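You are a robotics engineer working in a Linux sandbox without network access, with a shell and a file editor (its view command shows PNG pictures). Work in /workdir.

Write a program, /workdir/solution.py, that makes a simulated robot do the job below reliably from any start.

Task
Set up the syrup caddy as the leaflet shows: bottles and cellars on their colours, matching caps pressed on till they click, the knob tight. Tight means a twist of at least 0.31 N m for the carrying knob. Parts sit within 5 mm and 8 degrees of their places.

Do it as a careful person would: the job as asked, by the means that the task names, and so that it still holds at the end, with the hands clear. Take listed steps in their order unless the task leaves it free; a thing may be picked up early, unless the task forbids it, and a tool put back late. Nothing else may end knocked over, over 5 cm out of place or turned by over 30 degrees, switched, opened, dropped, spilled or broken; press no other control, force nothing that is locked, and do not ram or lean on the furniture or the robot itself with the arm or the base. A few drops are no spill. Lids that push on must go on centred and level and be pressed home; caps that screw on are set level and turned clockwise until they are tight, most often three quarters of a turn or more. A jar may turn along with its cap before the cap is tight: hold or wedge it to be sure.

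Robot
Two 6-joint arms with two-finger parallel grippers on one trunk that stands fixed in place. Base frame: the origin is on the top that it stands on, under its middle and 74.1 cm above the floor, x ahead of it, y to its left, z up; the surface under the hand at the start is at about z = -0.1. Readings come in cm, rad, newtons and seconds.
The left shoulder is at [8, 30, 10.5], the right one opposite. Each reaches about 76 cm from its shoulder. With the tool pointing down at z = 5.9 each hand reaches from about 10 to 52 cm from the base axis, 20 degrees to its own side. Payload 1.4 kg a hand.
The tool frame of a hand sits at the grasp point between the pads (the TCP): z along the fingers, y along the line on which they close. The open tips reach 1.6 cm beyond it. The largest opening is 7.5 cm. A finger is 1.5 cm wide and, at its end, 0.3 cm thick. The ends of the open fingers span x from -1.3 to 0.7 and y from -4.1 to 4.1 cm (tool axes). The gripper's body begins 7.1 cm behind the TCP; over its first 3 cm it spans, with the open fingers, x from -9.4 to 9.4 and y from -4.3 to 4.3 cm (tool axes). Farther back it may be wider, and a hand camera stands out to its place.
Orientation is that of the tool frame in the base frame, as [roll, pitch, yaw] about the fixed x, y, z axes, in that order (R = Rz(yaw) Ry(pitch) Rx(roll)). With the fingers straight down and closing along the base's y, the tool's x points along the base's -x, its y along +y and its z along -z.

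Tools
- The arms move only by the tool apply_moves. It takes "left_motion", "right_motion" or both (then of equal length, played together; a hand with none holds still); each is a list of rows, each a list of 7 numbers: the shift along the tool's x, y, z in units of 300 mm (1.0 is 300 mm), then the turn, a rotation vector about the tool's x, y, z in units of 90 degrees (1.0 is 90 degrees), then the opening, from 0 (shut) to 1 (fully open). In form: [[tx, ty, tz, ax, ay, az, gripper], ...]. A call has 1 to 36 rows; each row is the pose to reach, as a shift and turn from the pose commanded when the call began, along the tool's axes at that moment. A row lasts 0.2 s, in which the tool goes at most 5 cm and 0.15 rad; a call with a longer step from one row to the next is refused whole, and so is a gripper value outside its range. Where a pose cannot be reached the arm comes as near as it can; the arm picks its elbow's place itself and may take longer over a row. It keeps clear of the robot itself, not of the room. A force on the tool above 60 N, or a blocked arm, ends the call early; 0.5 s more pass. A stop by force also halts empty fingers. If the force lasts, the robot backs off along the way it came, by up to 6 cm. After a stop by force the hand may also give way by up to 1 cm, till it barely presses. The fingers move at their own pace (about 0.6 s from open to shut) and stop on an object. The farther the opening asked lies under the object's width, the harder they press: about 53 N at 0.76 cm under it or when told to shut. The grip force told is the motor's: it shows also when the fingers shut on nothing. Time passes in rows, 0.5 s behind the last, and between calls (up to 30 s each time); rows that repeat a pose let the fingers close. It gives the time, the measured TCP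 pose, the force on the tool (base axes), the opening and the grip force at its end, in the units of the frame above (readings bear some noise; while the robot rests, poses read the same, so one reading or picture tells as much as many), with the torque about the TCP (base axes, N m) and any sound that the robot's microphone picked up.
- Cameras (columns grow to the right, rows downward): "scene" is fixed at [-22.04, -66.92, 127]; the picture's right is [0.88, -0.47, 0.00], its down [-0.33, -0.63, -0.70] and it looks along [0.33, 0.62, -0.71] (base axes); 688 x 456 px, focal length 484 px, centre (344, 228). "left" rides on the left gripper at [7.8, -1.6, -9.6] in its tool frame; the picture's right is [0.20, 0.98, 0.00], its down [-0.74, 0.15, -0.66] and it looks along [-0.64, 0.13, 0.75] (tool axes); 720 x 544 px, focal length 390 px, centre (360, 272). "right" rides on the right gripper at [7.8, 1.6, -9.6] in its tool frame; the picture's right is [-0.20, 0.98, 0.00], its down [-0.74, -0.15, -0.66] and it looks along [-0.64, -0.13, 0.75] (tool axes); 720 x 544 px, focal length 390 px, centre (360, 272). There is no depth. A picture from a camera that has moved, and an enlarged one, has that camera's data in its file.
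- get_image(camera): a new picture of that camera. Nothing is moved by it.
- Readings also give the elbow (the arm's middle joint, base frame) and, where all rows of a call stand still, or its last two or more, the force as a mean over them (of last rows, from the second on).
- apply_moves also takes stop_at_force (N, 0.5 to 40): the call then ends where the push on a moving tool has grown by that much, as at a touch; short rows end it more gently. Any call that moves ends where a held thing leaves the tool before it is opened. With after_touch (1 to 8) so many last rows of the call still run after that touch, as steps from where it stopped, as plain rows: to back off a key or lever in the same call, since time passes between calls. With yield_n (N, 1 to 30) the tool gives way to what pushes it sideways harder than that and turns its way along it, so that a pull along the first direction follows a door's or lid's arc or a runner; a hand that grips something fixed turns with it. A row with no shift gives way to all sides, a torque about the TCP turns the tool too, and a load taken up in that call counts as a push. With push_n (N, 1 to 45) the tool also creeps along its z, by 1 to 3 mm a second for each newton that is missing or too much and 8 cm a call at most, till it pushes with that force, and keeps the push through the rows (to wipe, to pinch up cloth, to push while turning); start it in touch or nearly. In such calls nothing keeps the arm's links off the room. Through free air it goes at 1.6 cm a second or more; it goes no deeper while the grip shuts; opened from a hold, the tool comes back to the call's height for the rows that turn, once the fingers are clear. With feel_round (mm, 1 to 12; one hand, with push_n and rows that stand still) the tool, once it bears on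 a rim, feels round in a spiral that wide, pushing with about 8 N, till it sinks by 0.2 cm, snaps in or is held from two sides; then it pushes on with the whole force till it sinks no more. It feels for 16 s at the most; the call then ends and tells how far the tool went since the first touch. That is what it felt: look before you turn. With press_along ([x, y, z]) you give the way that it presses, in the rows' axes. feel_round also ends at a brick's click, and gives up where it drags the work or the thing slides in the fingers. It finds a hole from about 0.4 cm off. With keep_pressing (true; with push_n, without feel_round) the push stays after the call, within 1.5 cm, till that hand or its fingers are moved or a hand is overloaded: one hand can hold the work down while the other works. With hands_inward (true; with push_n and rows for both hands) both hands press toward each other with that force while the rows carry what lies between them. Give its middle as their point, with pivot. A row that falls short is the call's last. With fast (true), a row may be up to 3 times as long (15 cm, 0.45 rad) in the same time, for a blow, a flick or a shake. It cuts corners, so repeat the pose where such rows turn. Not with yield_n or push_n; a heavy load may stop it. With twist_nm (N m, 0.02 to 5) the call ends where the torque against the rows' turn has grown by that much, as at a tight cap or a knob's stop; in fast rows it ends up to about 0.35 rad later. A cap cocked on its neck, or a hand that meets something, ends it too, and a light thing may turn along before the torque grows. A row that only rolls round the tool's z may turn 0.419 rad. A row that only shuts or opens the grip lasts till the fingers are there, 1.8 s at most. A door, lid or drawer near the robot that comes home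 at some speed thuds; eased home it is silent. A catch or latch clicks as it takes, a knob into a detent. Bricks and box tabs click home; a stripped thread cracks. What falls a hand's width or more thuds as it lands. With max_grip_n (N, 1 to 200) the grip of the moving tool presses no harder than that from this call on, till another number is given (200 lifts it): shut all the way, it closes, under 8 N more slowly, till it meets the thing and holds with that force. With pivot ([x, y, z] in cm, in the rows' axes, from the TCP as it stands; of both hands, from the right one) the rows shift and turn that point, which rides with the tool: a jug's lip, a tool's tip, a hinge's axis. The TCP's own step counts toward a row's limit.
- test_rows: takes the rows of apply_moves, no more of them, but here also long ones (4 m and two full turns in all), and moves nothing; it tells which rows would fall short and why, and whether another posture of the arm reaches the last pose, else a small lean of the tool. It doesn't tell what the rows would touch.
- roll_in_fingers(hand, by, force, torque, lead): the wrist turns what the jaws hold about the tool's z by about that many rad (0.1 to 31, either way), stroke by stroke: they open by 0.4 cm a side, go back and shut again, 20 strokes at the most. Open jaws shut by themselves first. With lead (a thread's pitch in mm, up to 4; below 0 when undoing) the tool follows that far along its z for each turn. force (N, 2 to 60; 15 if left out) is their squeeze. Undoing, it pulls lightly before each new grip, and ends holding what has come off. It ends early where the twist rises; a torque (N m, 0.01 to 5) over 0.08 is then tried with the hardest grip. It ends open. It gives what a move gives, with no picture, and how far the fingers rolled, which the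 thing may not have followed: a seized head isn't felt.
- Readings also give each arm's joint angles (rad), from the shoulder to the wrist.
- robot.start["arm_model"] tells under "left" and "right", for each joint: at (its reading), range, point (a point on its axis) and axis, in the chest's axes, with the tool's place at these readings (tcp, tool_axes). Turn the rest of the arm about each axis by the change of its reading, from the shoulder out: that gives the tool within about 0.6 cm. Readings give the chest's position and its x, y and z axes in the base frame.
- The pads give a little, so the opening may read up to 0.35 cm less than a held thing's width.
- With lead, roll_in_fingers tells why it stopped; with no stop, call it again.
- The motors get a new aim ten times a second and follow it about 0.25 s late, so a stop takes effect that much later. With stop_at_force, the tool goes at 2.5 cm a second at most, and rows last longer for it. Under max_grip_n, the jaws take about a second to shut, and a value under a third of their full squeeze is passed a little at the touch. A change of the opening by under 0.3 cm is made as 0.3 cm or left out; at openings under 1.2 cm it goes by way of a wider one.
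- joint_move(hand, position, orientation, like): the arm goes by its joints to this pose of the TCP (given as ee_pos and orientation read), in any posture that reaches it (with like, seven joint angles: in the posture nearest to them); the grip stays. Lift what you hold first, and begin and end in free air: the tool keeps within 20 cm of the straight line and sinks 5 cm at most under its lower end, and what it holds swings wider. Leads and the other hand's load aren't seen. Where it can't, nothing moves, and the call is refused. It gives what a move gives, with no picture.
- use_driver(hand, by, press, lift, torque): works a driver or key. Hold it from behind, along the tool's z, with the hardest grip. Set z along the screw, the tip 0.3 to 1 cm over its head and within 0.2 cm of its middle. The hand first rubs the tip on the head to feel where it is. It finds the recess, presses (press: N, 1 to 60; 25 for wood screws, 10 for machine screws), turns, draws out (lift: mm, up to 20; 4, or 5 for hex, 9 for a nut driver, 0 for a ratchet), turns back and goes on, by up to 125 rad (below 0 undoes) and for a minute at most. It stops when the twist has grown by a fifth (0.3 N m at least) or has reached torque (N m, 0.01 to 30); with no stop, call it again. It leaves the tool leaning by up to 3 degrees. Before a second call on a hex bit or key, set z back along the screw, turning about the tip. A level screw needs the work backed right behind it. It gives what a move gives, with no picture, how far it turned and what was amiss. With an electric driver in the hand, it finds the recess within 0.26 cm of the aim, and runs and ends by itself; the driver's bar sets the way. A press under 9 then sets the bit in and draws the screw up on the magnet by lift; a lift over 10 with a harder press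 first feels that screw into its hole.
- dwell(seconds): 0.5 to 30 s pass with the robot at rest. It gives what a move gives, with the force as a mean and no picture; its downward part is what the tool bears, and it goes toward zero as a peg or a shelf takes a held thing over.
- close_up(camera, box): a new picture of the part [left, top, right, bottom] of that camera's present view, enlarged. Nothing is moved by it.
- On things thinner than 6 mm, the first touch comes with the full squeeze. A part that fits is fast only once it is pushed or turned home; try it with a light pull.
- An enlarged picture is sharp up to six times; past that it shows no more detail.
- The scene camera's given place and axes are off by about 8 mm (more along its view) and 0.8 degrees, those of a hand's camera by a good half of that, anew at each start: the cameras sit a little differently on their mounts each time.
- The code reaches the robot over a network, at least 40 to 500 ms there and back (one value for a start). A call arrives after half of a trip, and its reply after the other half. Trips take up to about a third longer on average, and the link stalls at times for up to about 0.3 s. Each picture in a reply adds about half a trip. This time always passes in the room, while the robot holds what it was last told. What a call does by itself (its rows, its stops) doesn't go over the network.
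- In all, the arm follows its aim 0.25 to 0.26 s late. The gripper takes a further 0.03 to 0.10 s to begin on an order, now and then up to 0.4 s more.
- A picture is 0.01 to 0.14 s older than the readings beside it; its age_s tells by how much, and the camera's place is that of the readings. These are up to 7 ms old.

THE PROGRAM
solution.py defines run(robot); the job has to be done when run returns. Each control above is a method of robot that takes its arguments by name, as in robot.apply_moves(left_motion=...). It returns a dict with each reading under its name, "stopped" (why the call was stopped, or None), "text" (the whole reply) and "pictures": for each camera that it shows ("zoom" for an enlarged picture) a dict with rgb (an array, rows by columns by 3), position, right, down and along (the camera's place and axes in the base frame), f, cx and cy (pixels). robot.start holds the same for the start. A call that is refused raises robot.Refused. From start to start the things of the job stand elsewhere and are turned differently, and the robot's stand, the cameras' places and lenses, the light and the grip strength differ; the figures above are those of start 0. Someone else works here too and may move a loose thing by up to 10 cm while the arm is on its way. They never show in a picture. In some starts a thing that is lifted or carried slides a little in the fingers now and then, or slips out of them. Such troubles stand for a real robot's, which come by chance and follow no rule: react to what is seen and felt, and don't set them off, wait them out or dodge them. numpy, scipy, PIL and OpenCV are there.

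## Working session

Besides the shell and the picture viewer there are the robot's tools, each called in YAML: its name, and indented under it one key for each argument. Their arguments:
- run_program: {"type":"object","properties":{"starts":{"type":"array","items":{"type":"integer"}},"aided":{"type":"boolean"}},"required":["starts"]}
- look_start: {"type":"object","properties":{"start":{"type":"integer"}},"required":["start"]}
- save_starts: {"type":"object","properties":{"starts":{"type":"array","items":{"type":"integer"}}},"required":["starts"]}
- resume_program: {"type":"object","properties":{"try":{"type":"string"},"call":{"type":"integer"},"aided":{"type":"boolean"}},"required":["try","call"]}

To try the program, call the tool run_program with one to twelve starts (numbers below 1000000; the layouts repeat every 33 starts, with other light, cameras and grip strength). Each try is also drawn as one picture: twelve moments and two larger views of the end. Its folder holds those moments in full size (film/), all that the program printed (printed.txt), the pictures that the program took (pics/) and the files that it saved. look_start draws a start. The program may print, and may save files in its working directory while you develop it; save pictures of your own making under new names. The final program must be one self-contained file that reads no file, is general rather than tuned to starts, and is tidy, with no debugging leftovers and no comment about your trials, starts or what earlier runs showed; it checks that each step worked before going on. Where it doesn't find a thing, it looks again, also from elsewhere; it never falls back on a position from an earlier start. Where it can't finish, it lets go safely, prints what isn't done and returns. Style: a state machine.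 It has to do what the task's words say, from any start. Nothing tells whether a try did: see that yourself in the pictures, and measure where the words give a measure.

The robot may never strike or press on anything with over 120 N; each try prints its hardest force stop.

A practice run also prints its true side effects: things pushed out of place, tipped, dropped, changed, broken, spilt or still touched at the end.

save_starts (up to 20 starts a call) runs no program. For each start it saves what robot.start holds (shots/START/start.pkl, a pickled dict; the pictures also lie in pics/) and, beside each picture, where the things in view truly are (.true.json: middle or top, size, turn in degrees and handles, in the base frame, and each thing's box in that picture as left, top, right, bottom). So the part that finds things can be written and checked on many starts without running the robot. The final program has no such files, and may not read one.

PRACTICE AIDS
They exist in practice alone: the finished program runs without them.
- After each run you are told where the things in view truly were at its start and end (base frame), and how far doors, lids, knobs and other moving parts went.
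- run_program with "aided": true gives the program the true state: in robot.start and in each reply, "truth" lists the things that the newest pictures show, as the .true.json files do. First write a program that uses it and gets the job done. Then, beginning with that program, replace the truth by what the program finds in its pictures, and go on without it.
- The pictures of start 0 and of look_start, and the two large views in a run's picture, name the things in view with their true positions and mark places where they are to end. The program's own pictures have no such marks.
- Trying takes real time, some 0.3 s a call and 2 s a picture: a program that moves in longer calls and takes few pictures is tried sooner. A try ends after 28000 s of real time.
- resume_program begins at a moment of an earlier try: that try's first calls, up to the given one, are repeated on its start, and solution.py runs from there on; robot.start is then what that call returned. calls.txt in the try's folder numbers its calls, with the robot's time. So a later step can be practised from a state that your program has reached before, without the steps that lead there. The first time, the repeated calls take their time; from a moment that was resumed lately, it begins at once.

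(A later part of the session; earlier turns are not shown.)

```bash
cd /workdir/dev; cat p0_geom.py p1_shapes.py p2_vision.py
```

```text
import collections
import functools
import itertools

import cv2
import numpy as np
from scipy import ndimage
from scipy.sparse.csgraph import dijkstra
from scipy.spatial import ConvexHull
from scipy.spatial.transform import Rotation

# Lengths are in cm, angles in rad; poses are 4 x 4 matrices.
DEG = np.pi / 180
UP = np.array([0.0, 0.0, 1.0])
HANDS = ("left", "right")
JOINT_LEVERS = np.array([35, 35, 35, 25, 25, 25])    # about how far the hand goes per rad of each joint


# ---------------------------------------------------------------- geometry

def unit(v):
    v = np.asarray(v, float)
    return v / np.maximum(np.linalg.norm(v, axis=-1, keepdims=True), 1e-12)


def wrap(angle, period=2 * np.pi):
    return (angle + period / 2) % period - period / 2


def shift(x=0.0, y=0.0, z=0.0):
    """A pure translation; the arguments may be arrays."""
    xyz = np.stack(np.broadcast_arrays(x, y, z), -1)
    T = np.broadcast_to(np.eye(4), xyz.shape[:-1] + (4, 4)).copy()
    T[..., :3, 3] = xyz
    return T


def turn(axis, angle):
    """A pure rotation about the x (0), y (1) or z (2) axis; the angle may be an array."""
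    c, s = np.cos(angle), np.sin(angle)
    T = np.broadcast_to(np.eye(4), np.shape(c) + (4, 4)).copy()
    i, j = (axis + 1) % 3, (axis + 2) % 3
    T[..., i, i], T[..., j, j], T[..., i, j], T[..., j, i] = c, c, -s, s
    return T


def from_vector(v):
    """The poses with translation v[:3] and rotation vector v[3:]."""
    v = np.array(v, float)
    T = shift(v[..., 0], v[..., 1], v[..., 2])
    T[..., :3, :3] = Rotation.from_rotvec(v[..., 3:6]).as_matrix()
    return T


def to_vector(T):
    return np.concatenate([T[..., :3, 3], Rotation.from_matrix(T[..., :3, :3]).as_rotvec()], -1)


def small_vector(T):
    """A quicker to_vector for poses that turn only a little."""
    return np.concatenate([T[..., :3, 3], (T[..., (2, 0, 1), (1, 2, 0)] - T[..., (1, 2, 0), (2, 0, 1)]) / 2], -1)


def inverse(T):
    out = np.array(T)
    out[..., :3, :3] = np.swapaxes(T[..., :3, :3], -1, -2)
    out[..., :3, 3] = -np.einsum("...ij,...j->...i", out[..., :3, :3], T[..., :3, 3])
    return out


def apply(T, points):
    points = np.asarray(points, float)
    if points.ndim == 1:
        return T[..., :3, :3] @ points + T[..., :3, 3]
    return points @ np.swapaxes(T[..., :3, :3], -1, -2) + T[..., None, :3, 3]


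def adjoint(T):
    """Carries a small motion (shift, turn) from the frame T into its parent frame."""
    (x, y, z), out = T[:3, 3], np.zeros((6, 6))
    out[:3, :3] = out[3:, 3:] = T[:3, :3]
    out[:3, 3:] = np.array([[0, -z, y], [z, 0, -x], [-y, x, 0]]) @ T[:3, :3]
    return out


def spread(shifts, turns_in_degrees):
    """The covariance of a pose that is uncertain by so much along and about its axes."""
    return np.diag(np.r_[np.broadcast_to(shifts, 3), np.broadcast_to(turns_in_degrees, 3) * DEG] ** 2)


def lean_of(T):
    return np.arccos(np.clip(T[2, 2], -1, 1))


def yaw_of(T):
    return np.arctan2(T[1, 0], T[0, 0])


def upright(T, z):
    """The pose stood upright at this height."""
    return shift(T[0, 3], T[1, 3], z) @ turn(2, yaw_of(T))


def hand_turn(yaw, tilt):
    """Fingers down, swung forward by tilt towards the heading yaw; they close level."""
    return turn(2, yaw) @ turn(1, np.pi - np.asarray(tilt))


def read_pose(reply, hand):
    T = shift(*reply[hand + "_ee_pos"])
    T[:3, :3] = Rotation.from_euler("xyz", reply[hand + "_orientation"]).as_matrix()
    return T


# -------------------------------------------------------------- kinematics

class Chain:
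    """One arm: base yaw, shoulder, elbow, wrist pitch, wrist yaw and roll."""

    def __init__(self, start, hand):
        model = start["arm_model"][hand]
        at, point = np.array(model["at"]), np.array(model["point"]) + start["chest position"]
        axes = np.array(model["tool_axes"])
        tcp = np.array(model["tcp"]) + start["chest position"]
        self.foot = np.r_[point[0, :2], 0.0]
        self.shoulder = np.array([np.linalg.norm(point[1, :2] - point[0, :2]), 0.0, point[1, 2]])
        self.upper = np.linalg.norm(point[3] - point[1])
        self.fore = np.linalg.norm(point[4] - point[3])
        self.bend = np.arccos(unit(point[3] - point[1]) @ unit(point[4] - point[3])) - at[3]
        self.wrist = (point[5] - point[4]) @ axes[2]
        self.tool = np.array([(tcp - point[6]) @ axes[0], 0.0, (tcp - point[5]) @ axes[2]])
        span = np.array(model["range"])
        self.high = np.array([2.4, span[1, 1], span[3, 1], span[4, 1], np.ptp(span[5]) / 2, span[6, 1]])
        self.low = np.array([-2.4, span[1, 0], 0.12 - self.bend, span[4, 0], -self.high[4], span[6, 0]])

    def frames(self, q):
        """The frames at the shoulder, elbow, wrist pitch, wrist centre and tool."""
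        q = np.moveaxis(np.asarray(q, float), -1, 0)
        shoulder = shift(*self.foot) @ turn(2, q[0]) @ shift(*self.shoulder) @ turn(1, q[1])
        elbow = shoulder @ shift(z=self.upper) @ turn(1, q[2] + self.bend)
        pitch = elbow @ shift(z=self.fore) @ turn(1, q[3] - self.bend)
        centre = pitch @ shift(z=self.wrist) @ turn(0, q[4])
        return shoulder, elbow, pitch, centre, centre @ turn(2, q[5]) @ shift(*self.tool)

    def forward(self, q):
        return self.frames(q)[-1]

    def solve(self, T):
        """The joints for tool poses; out of reach gives an elbow angle below its limit."""
        centre = apply(T, -self.tool) - self.foot
        yaw = np.arctan2(centre[..., 1], centre[..., 0])
        R = (turn(2, -yaw) @ T)[..., :3, :3]
        pitch = np.arctan2(R[..., 0, 2], R[..., 2, 2]) % (2 * np.pi)
        side = -np.arcsin(np.clip(R[..., 1, 2], -1, 1))
        roll = np.arctan2(R[..., 1, 0], R[..., 1, 1])
        x = np.hypot(centre[..., 0], centre[..., 1]) - self.shoulder[0] - self.wrist * np.sin(pitch)
        z = centre[..., 2] - self.shoulder[2] - self.wrist * np.cos(pitch)
        cosine = (x * x + z * z - self.upper ** 2 - self.fore ** 2) / (2 * self.upper * self.fore)
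        fold = np.arccos(np.clip(cosine, -1, 1))
        lift = np.arctan2(x, z) - np.arctan2(self.fore * np.sin(fold), self.upper + self.fore * np.cos(fold))
        elbow = fold - self.bend - np.maximum(cosine - 1, 0)
        return np.stack([yaw, lift, elbow, pitch - lift - fold + self.bend, side, roll], -1)

    def room(self, q):
        """How far the joints are from their nearest limit."""
        return np.minimum(q - self.low, self.high - q).min(-1)
from p0_geom import *  # DEV


# ------------------------------------------------------------------ shapes

# How the colour changes across an edge, from outside a painted face to inside it.
TINT = {None: (0, 0, 0), "red": (0.9, -0.7, -0.3), "green": (-1.0, 0.8, 0.2), "blue": (-0.7, -0.3, 1.0),
        "yellow": (0.55, 0.45, -1.0), "black": (-0.58, -0.58, -0.58), "white": (0.58, 0.58, 0.58)}
# Hue, its tolerance and the least saturation of the paints.
PAINT = {"red": (358, 17, 0.4), "yellow": (48, 13, 0.5), "green": (143, 35, 0.22), "blue": (222, 20, 0.3)}

# The caddy's frame is at the foot of its post, on top of its base; its slot lies towards +y.
BASE_HEIGHT = 1.2
POST_TOP, POST_SHOULDER = 13.3, 11.8
SLOT_Y, SLOT_TOP = 7.7, 1.35
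SPOTS = {"green": (6.0, 3.1), "blue": (-6.0, 3.1), "red": (6.0, -3.1), "yellow": (-6.0, -3.1),
         "black": (0.0, 4.0), "white": (0.0, -4.0)}
SHORT_SPACER, LONG_SPACER, PLATE_HUB, PLATE_THICKNESS, BOTTLE_HEIGHT = 2.6, 6.1, 3.2, 0.4, 9.6
KNOB_SEAT, CAP_SEAT = SHORT_SPACER + PLATE_HUB + LONG_SPACER, 8.4
THREAD_PITCH, TIGHT = 0.125, 0.31    # cm per turn of the knob; N m
TRAY_FLOOR, TRAY_RIBS, TRAY_RIMS = 0.4, 1.3, (1.1, 1.6)


def circle(n):
    angle = (np.arange(n) + 0.5) * 2 * np.pi / n
    return np.stack([np.cos(angle), np.sin(angle), np.zeros(n)], 1)


class Solid:
    """A convex body; round holes along z let the sight through."""

    def __init__(self, corners, holes=()):
        self.corners, self.holes = np.array(corners, float), holes
        self.hull = ConvexHull(self.corners)
        self.planes = np.unique(self.hull.equations.round(4), axis=0)

    @classmethod
    def box(cls, xs, ys, zs, holes=()):
        return cls(list(itertools.product(xs, ys, zs)), holes)

    @classmethod
    def lathe(cls, *profile):
        return cls(np.vstack([circle(12) * r * 1.02 + UP * z for r, z in profile]))

    def distance(self, points):
        return (points @ self.planes[:, :3].T + self.planes[:, 3]).max(-1)

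    def hides(self, eye, points, grow):
        """Whether the body, grown by so much, lies between the eye and each point."""
        start = points @ self.planes[:, :3].T + self.planes[:, 3] - grow
        rate = (eye - points) @ self.planes[:, :3].T
        cross = -start / np.where(np.abs(rate) < 1e-9, 1e-9, rate)
        enter = np.where(rate < -1e-9, cross, 0.0).max(1)
        leave = np.where(rate >= -1e-9, cross, 1.0).min(1)
        hidden = enter < leave
        for x, y, radius in self.holes:
            ends = [points + t[:, None] * (eye - points) for t in (enter, np.maximum(enter, leave))]
            hidden &= np.maximum(*[np.hypot(p[:, 0] - x, p[:, 1] - y) for p in ends]) > radius - grow
        return hidden

    def skin(self, spacing):
        """The corners, and points about so far apart over the surface."""
        points = []
        for a, b, c in self.corners[self.hull.simplices]:
            n = int(2 * max(np.linalg.norm(side) for side in (b - a, c - a, c - b)) / spacing) + 1
            points += [a + (b - a) * i / n + (c - a) * j / n for i in range(n + 1) for j in range(n + 1 - i)]
        points = np.array(points)
        cells = np.round(points / spacing)
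        order = np.argsort(np.linalg.norm(points / spacing - cells, axis=1))
        return np.vstack([self.corners, points[order][np.unique(cells[order], axis=0, return_index=True)[1]]])


class Shape:
    """What a thing looks like (its edges and painted faces) and the room it takes."""

    def __init__(self, *solids, symmetry=0.0, crisp=1.0):
        self.solids = solids
        self.symmetry = symmetry    # the turn after which it looks the same again; 0 if it is round
        self.crisp = crisp          # the share of its edges that shows at best
        self.corners = np.vstack([solid.corners for solid in solids])
        self.low, self.high = self.corners.min(0), self.corners.max(0)
        self.middle = (self.low + self.high) / 2
        self.reach = np.linalg.norm(self.corners - self.middle, axis=1).max()
        self.edges, self.flanks, self.faces, self.clues = [], [], [], []

    def add_edge(self, points, along, outward, tint, facing):
        """An edge; facing 1 or -1 keeps only its near or its far part."""
        size = np.ones((len(points), 1))
        self.edges.append(np.hstack([points, along * size, outward * size, TINT[tint] * size, facing * size]))
        return self

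    def ring(self, r, z, tint=None, at=(0, 0), outward=(1, 0), facing=0, n=36, clue=False):
        radial = circle(n)
        if clue:
            self.clue(None, r, z, at)
        return self.add_edge(np.r_[at, z] + r * radial, np.cross(UP, radial),
                             outward[0] * radial + outward[1] * UP, tint, facing)

    def line(self, a, b, outward, tint=None, facing=0, n=8):
        steps, along = (np.arange(n)[:, None] + 1.0) / (n + 1), np.subtract(b, a)
        return self.add_edge(a + steps * along, unit(along), unit(outward), tint, facing)

    def frame(self, half_x, half_y, z, tint=None, y=0.0, n=(8, 8)):
        for s in (-1, 1):
            self.line((-half_x, y + s * half_y, z), (half_x, y + s * half_y, z), (0, s, 0), tint, n=n[0])
            self.line((s * half_x, y - half_y, z), (s * half_x, y + half_y, z), (s, 0, 0), tint, n=n[1])
        return self

    def flank(self, r0, z0, r1, z1, tint=None, n=6):
        """The two outlines of a cone or cylinder."""
        steps = (np.arange(n) + 0.5) / n
        self.flanks.append((r0 + steps * (r1 - r0), z0 + steps * (z1 - z0), (r1 - r0) / (z1 - z0), tint))
        return self

    def face(self, paint, r, z, at=(0, 0), side=False):
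        self.faces.append((paint, np.r_[at, z] + r * circle(16), circle(16) if side else UP))
        return self

    def clue(self, paint, r, z, at=(0, 0)):
        """What to search the table for: a level ring or, with a paint, the near side of a band."""
        self.clues.append(((paint, r, z), np.r_[at, 0.0]))
        return self

    def outline(self, eye):
        """Points on the edges as seen from the eye, with their direction, outward normal and tint."""
        rows = np.vstack(self.edges)
        level = np.cross(rows[:, 3:6], UP)
        level *= np.where((level * rows[:, 6:9]).sum(1) < -1e-6, -1, 1)[:, None]
        rows = [rows[rows[:, 12] * ((eye - rows[:, :3]) * level).sum(1) >= 0, :12]]
        away, bearing = np.hypot(eye[0], eye[1]), np.arctan2(eye[1], eye[0])
        for r, z, slope, tint in self.flanks:
            cosine = (r[0] + slope * (eye[2] - z[0])) / max(away, 1e-6)
            for side in (-1, 1) if abs(cosine) < 0.9 else ():
                radial = turn(2, bearing + side * np.arccos(cosine))[:3, 0]
                rest = np.r_[unit(slope * radial + UP), unit(radial - slope * UP), TINT[tint]]
                rows.append(np.hstack([np.outer(r, radial) + np.outer(z, UP), np.tile(rest, (len(r), 1))]))
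        return np.vstack(rows)

    def hides(self, eye, points, grow):
        rays, to_middle = unit(points - eye), self.middle - eye
        close = to_middle @ to_middle - (rays @ to_middle) ** 2 < (self.reach + 0.5) ** 2
        hidden = np.zeros(len(points), bool)
        if close.any():
            hidden[close] = np.any([solid.hides(eye, points[close], grow) for solid in self.solids], 0)
        return hidden

    def distance(self, points):
        return np.min([solid.distance(points) for solid in self.solids], 0)

    @functools.lru_cache(maxsize=None)
    def skin(self, spacing=1.1):
        points = np.vstack([solid.skin(spacing) for solid in self.solids])
        return points[self.distance(points) > -0.05]


def caddy_shape():
    shape = Shape(Solid.box((-9.5, 9.5), (-6.7, 6.7), (-BASE_HEIGHT, 0)),
                  Solid.box((-0.6, 0.6), (-0.6, 0.6), (0, POST_SHOULDER)),
                  Solid.lathe((0.39, POST_SHOULDER), (0.39, POST_TOP)),
                  Solid.box((-3.4, 3.4), (SLOT_Y - 0.54, SLOT_Y + 0.54), (-BASE_HEIGHT, SLOT_TOP)),
                  symmetry=2 * np.pi)
    for colour, at in SPOTS.items():
        shape.ring(2.183 if colour in PAINT else 1.44, 0, colour, at, n=40 if colour in PAINT else 24)
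        if colour in PAINT:
            shape.face(colour, 1.5, 0, at).clue(colour, 0, 0, at)
    for x, y in itertools.product((-0.58, 0.58), repeat=2):
        shape.line((x, y, 5), (x, y, POST_SHOULDER), (x, y, 0), n=6)
    shape.frame(3.12, 0.28, SLOT_TOP, "black", SLOT_Y, (10, 2)).frame(3.39, 0.535, SLOT_TOP, "white", SLOT_Y, (10, 2))
    return shape.flank(0.38, POST_SHOULDER + 0.1, 0.38, POST_TOP - 0.2, n=3)


def spacer_shape(height):
    shape = Shape(Solid.lathe((1.29, 0), (1.29, height - 0.05)))
    shape.ring(1.265, height, "white", clue=True).ring(0.91, height - 0.09, "black", clue=True)
    return shape.flank(1.3, 0.1, 1.3, height - 0.1, n=int(2 * height) + 1).ring(1.3, 0.03, facing=1)


def plate_shape():
    holes = [(*at, 2.43 if colour in PAINT else 1.63) for colour, at in SPOTS.items()]
    shape = Shape(Solid.box((-9.2, 9.2), (-6.3, 6.3), (0, PLATE_THICKNESS), holes),
                  Solid.lathe((1.3, PLATE_THICKNESS), (1.3, PLATE_HUB)), symmetry=np.pi)
    for x, y, r in holes:
        shape.ring(r, PLATE_THICKNESS, at=(x, y), n=32 if r > 2 else 24, clue=True)
    shape.frame(9.2, 6.3, PLATE_THICKNESS, n=(20, 14))
    return shape.frame(0.62, 0.62, PLATE_HUB, "black", n=(4, 4)).ring(1.3, PLATE_HUB, n=16)


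def cellar_shape():
    shape = Shape(Solid.lathe((1.5, 0), (1.5, 5.55)), Solid.lathe((1.35, 5.55), (1.35, 6.76), (0.8, 7.37)), crisp=0.8)
    shape.ring(0.8, 7.37, n=24, clue=True).ring(1.35, 6.76, clue=True).ring(1.35, 5.55, facing=1)
    shape.ring(1.5, 5.55, clue=True).flank(1.35, 5.6, 1.35, 6.7, n=3)
    return shape.flank(1.5, 0.2, 1.5, 5.4, n=12).ring(1.5, 0.03, facing=1, n=24)


def knob_shape():
    shape = Shape(Solid.lathe((1.3, 0), (1.3, 1.87)), Solid.lathe((1.8, 1.87), (1.8, 3.38), (1.3, 3.88)))
    shape.ring(1.3, 3.88, clue=True).ring(1.8, 3.38, facing=1).ring(1.8, 3.38, "red", facing=-1, clue=True)
    shape.ring(1.8, 1.87, facing=1).ring(1.3, 0, "red", facing=1)
    shape.flank(1.8, 1.87, 1.8, 3.38, "red").flank(1.3, 0, 1.3, 1.8, "red").flank(1.8, 3.38, 1.3, 3.88, "red", n=2)
    return shape.face("red", 0.9, 3.9).face("red", 1.85, 2.6, side=True).clue("red", 0, 3.0)


def bottle_shape(colour):
    shape = Shape(Solid.lathe((2.3, 0), (2.3, 6.8), (1.45, 8.1)), Solid.lathe((1.45, 8.1), (1.45, 9.55)), crisp=0.9)
    shape.ring(2.34, 6.61, colour, outward=(0.01, 1), facing=1, n=56)
    shape.ring(2.34, 3.5, colour, outward=(0.01, -1), facing=1, n=56).flank(2.34, 3.5, 2.34, 6.6, colour, n=4)
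    shape.ring(1.455, 9.57, clue=True, n=24).ring(1.15, 9.57, n=16).flank(1.455, 8.2, 1.455, 9.3, n=3)
    for z in (3.85, 6.25):
        shape.face(colour, 2.36, z, side=True).clue(colour, 2.34, z)
    return shape


def cap_shape(colour):
    shape = Shape(Solid.lathe((1.9, 0), (1.9, 1.56), (0.57, 1.96)), Solid.lathe((0.57, 1.96), (0.3, 3.28)))
    shape.ring(1.9, 1.56, facing=1, n=48).ring(1.9, 1.56, colour, facing=-1, n=48, clue=True)
    shape.ring(1.9, 0, colour, facing=1, n=48).ring(0.3, 3.28, n=12)
    shape.flank(1.925, 0.1, 1.925, 1.5, colour, n=4).flank(0.57, 1.96, 0.3, 3.28, n=4)
    return shape.face(colour, 1.4, 1.75).face(colour, 1.96, 0.8, side=True).clue(colour, 0, 1.3)


def sign_shape():
    shape = Shape(Solid.box((-3, 3), (-0.2, 0.2), (0, 7.5)), symmetry=np.pi)
    for s in (-1, 1):
        y = 0.2 * s
        shape.line((-3, y, 7.5), (3, y, 7.5), (0, s, 0), "white", n=14)
        shape.line((2.98 * s, -0.2, 7.5), (2.98 * s, 0.2, 7.5), (s, 0, 0), "white", n=2)
        shape.line((-3, y, 6.5), (3, y, 6.5), (0, 0.01 * s, 1), "white", facing=1, n=14)
        for x in (-2.98, 2.98):
            shape.line((x, y, 1.2), (x, y, 6.4), (x, 0, 0), n=7)
        shape.faces.append(("red", np.linspace((-2.5, 1.1 * y, 7), (2.5, 1.1 * y, 7), 8), np.array([0, s, 0])))
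    for x in np.linspace(-2.6, 2.6, 7):
        shape.clue("white", 0.01, 7.5, (x, 0))
    return shape


# A finger's sections in the tool frame: z, its front and back along x, and its thickness.
FINGER = ((1.6, 0.5, -0.75, 0.27), (-1.35, 0.72, -3.0, 0.75), (-5.4, 0.9, -6.2, 2.45), (-7.5, 0.9, -9.5, 2.6))
FULL_OPENING = 7.5
PAD = np.array([-0.25, 0.0, 0.8])   # the point between the pads where things are held


@functools.lru_cache(maxsize=None)
def hand_shape(opening):
    """The gripper's body and its fingers."""
    solids = [Solid.box((-9.4, 1.2), (-4.3, 4.3), (-9.0, -6.2))]
    for side, sections in itertools.product((-1, 1), zip(FINGER, FINGER[1:])):
        solids.append(Solid([(x, side * (opening / 2 + y), z) for z, front, back, thick in sections
                             for x in (front, back) for y in (0, thick)]))
    return Shape(*solids)
from p1_shapes import *  # DEV


# ------------------------------------------------------------------ vision

def camera_pose(picture):
    T = shift(*picture["position"])
    u, _, vt = np.linalg.svd(np.array([picture[axis] for axis in ("right", "down", "along")]).T)
    T[:3, :3] = u @ vt
    return T


class Fit:
    """A shape's pose in a camera's frame, and how well the picture bears it out."""

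    def __init__(self, pose, seen=0, quality=0.0, rows=None):
        self.pose, self.seen, self.quality = pose, seen, quality
        self.rows = rows    # its evidence: six weighted equations for a small change of the pose


class View:
    """A picture, and the fitting of shapes to its edges. Poses here are in the camera's frame."""

    def __init__(self, picture):
        self.rgb = picture["rgb"]
        self.f, self.centre = picture["f"], np.array([picture["cx"], picture["cy"]]) - 0.5
        self.size = np.array(self.rgb.shape[1::-1])
        self.layers = {}

    def layer(self, blur):
        if blur not in self.layers:
            self.layers[blur] = cv2.GaussianBlur(self.rgb.astype(np.float32), (0, 0), blur)
        return self.layers[blur]

    def project(self, points):
        return points[..., :2] / np.maximum(points[..., 2:], 0.1) * self.f + self.centre

    def free(self, blocker):
        """A mask of the picture that is 1 where the blocker does not hide the view."""
        u, v = np.meshgrid(*[np.arange(3.5, size, 8) for size in self.size])
        rays = np.c_[(np.c_[u.ravel(), v.ravel()] - self.centre) / self.f, np.ones(u.size)]
        mask = self.visible(40 * rays, [blocker]).reshape(u.shape).astype(np.float32)
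        return cv2.resize(cv2.erode(mask, np.ones((3, 3))), tuple(self.size))

    def inside(self, uv, border=3):
        return ((uv > border) & (uv < self.size - 1 - border)).all(-1)

    def sample(self, uv, blur=0.8):
        flat = uv.reshape(-1, uv.shape[-2], 2).astype(np.float32)
        colours = cv2.remap(self.layer(blur), flat, None, cv2.INTER_LINEAR, borderMode=cv2.BORDER_REPLICATE)
        return colours.reshape(uv.shape[:-1] + (3,))

    def visible(self, points, blockers, own=None):
        """Which of these points show; own is the (shape, pose) that they lie on."""
        clear = self.inside(self.project(points)) & (points[:, 2] > 2)
        for shape, pose, grow in list(blockers) + ([(*own, -0.06)] if own else []):
            if clear.any():
                local = inverse(pose)
                clear[clear] = ~shape.hides(local[:3, 3], apply(local, points[clear]), grow)
        return clear

    def outline(self, shape, pose, blockers):
        rows = shape.outline(inverse(pose)[:3, 3])
        return rows[self.visible(apply(pose, rows[:, :3]), blockers, (shape, pose))]

    def trace(self, rows, pose):
        """The edge points in the picture, with their directions along and across."""
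        uv = self.project(apply(pose, rows[:, :3]))
        along = unit(self.project(apply(pose, rows[:, :3] + 0.01 * rows[:, 3:6])) - uv)
        across = along[..., ::-1] * (-1, 1)
        outward = self.project(apply(pose, rows[:, :3] + 0.01 * rows[:, 6:9])) - uv
        return uv, along, across * np.where((across * outward).sum(-1) < 0, -1, 1)[..., None]

    @staticmethod
    def contrast(inner, outer, tint):
        step = inner - outer
        return np.where(tint.any(-1), (step * tint).sum(-1), np.sqrt((step * step).sum(-1)))

    def search(self, shape, pose, blockers, offsets, step):
        """The poses among pose @ offsets (about step cm apart) whose edges agree best with the picture."""
        rows = self.outline(shape, pose, blockers)
        if len(rows) < 8:
            return [pose]
        rows = rows[np.linspace(0, len(rows) - 1, min(len(rows), 90)).astype(int)]
        pixels = step * self.f / np.linalg.norm(apply(pose, shape.middle))
        blur = 0.8 * 2 ** int(np.clip(np.round(np.log2(pixels / 2.0)), 0, 3))
        poses = pose @ offsets
        _, along, across = self.trace(rows, pose)
        uv = self.project(apply(poses, rows[:, :3]))
        inner, outer, ahead, behind = (self.sample(uv + d * blur, blur) for d in (-across, across, along, -along))
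        normal, tangent = self.contrast(inner, outer, rows[:, 9:]), np.linalg.norm(ahead - behind, axis=-1)
        floor = 2.0 + 0.03 * (inner + outer).sum(-1) / 3
        score = (np.maximum(normal - 0.7 * tangent, 0) / (np.abs(normal) + floor) * self.inside(uv)).mean(1)
        best = []
        for _ in range(3):
            k = score.argmax()
            best.append(poses[k])
            score[np.abs(uv - uv[k]).max((1, 2)) < 2.2 * pixels] = -1
        return best

    def find_edges(self, rows, pose, reach):
        """The strongest edge within reach pixels of each point."""
        uv, along, across = self.trace(rows, pose)
        steps = np.arange(-reach - 1, reach + 1.1, 0.5)
        line = uv[:, None] + steps[:, None] * across[:, None]
        before, middle, after = (self.sample(line + k * along[:, None]) for k in (-1.2, 0, 1.2))
        colour = (before + middle + after) / 3
        strength = self.contrast(colour[:, :-2], colour[:, 2:], rows[:, None, 9:])
        steps = steps[1:-1]
        peak = (strength[:, 1:-1] >= strength[:, :-2]) & (strength[:, 1:-1] >= strength[:, 2:])
        k = (np.sqrt(np.maximum(strength[:, 1:-1], 0)) * peak * np.exp(-0.5 * (steps[1:-1] / reach) ** 2)).argmax(1) + 1
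        i = np.arange(len(k))
        a, b, c = strength[i, k - 1], strength[i, k], strength[i, k + 1]
        offset = steps[k] + 0.5 * np.clip(0.5 * (a - c) / np.minimum(a - 2 * b + c, -1e-6), -1, 1)
        sideways = np.linalg.norm(after[i, k + 1] - before[i, k + 1], axis=1) / 2.4
        clean = peak[i, k - 1] & (b > 2.5 + 0.02 * colour[i, k + 1].mean(1)) & (b > 1.7 * sideways)
        return uv + offset[:, None] * across, across, clean

    def fit(self, shape, pose, blockers, covariance, expected=None, reach=4.0):
        """Refine a pose on the edges; the covariance tells how far it may lie from the expected one."""
        expected = pose if expected is None else expected
        scale = self.f / np.linalg.norm(apply(pose, shape.middle))
        noise = 0.45 + 0.008 * scale
        prior = np.zeros((7, 7))
        prior[:6, :6], prior[6, 6] = np.linalg.inv(covariance), (0.5 * noise) ** -2
        swell = 0.0
        for stage, window in enumerate((reach * noise * 1.6, 4.0 * noise, 3.0 * noise)):
            if stage < 2:
                rows = self.outline(shape, pose, blockers)
            if len(rows) < 8:
                return Fit(pose)
            edge, across, clean = self.find_edges(rows, pose, window)
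            for _ in range(3):
                points = apply(pose, rows[:, :3])
                miss = ((self.project(points) - edge) * across).sum(1) + swell
                pull = np.c_[across, -(across * points[:, :2]).sum(1) / points[:, 2]] * self.f / points[:, 2:]
                pull = pull @ pose[:3, :3]
                slope = np.c_[pull, np.cross(rows[:, :3], pull), np.ones(len(rows))]
                weight = clean / (1 + (miss / (0.25 * window)) ** 2) / noise ** 2
                state = np.r_[to_vector(inverse(expected) @ pose), swell]
                change = -np.linalg.solve(slope.T @ (weight[:, None] * slope) + prior,
                                          slope.T @ (weight * miss) + prior @ state)
                pose, swell = pose @ from_vector(change[:6]), swell + change[6]
        miss += slope @ change
        matched = clean & (np.abs(miss) < 1.3 * noise)
        system = np.c_[slope[:, 6], slope[:, :6], miss] * np.sqrt(weight)[:, None]
        system = np.vstack([system, np.r_[1, np.zeros(6), swell] * np.sqrt(prior[6, 6])])
        quality = matched.mean() / shape.crisp * min(1.0, self.painted(shape, pose, blockers) / 0.5)
        return Fit(pose, len(rows), quality, np.linalg.qr(system, mode="r")[1:7, 1:])

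    def locate(self, shape, pose, blockers, covariance, offsets, step):
        """Search round a pose, then refine the best candidates."""
        fits = [self.fit(shape, start, blockers, covariance, pose)
                for start in self.search(shape, pose, blockers, offsets, step)]
        most = max(fit.seen for fit in fits)
        return max(fits, key=lambda fit: fit.quality * min(1.0, fit.seen / (0.8 * most + 1)))

    def painted(self, shape, pose, blockers):
        """The share of the shape's painted faces that shows the right colour."""
        hits = []
        for paint, points, normals in shape.faces:
            points = apply(pose, points[(unit(inverse(pose)[:3, 3] - points) * normals).sum(1) > 0.33] + 0.01 * UP)
            points = points[self.visible(points, blockers, (shape, pose))]
            if len(points):
                hits.extend(has_paint(self.sample(self.project(points)[None]), paint)[0])
        return np.mean(hits) if len(hits) > 4 else 1.0


def has_paint(rgb, paint):
    hue, saturation, value = np.moveaxis(cv2.cvtColor(rgb / 255, cv2.COLOR_RGB2HSV), -1, 0)
    middle, tolerance, least = PAINT[paint]
    return (np.abs(wrap(hue - middle, 360)) < tolerance) & (saturation > least) & (value > 0.1)


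def grid(step, x=0.0, y=0.0, z=0.0, pitch=0.0, yaw=0.0, lever=5.0, about=(0, 0, 0)):
    """Pose offsets up to these bounds, about step cm apart for points at the lever's distance."""
    axes = [np.arange(-np.floor(bound / size + 0.5), np.floor(bound / size + 0.5) + 1) * size
            for bound, size in zip((x, y, z, 0, pitch, yaw), [step] * 3 + [step / lever] * 3)]
    offsets = from_vector(np.stack(np.meshgrid(*axes), -1).reshape(-1, 6))
    return shift(*about) @ offsets @ inverse(shift(*about))
```

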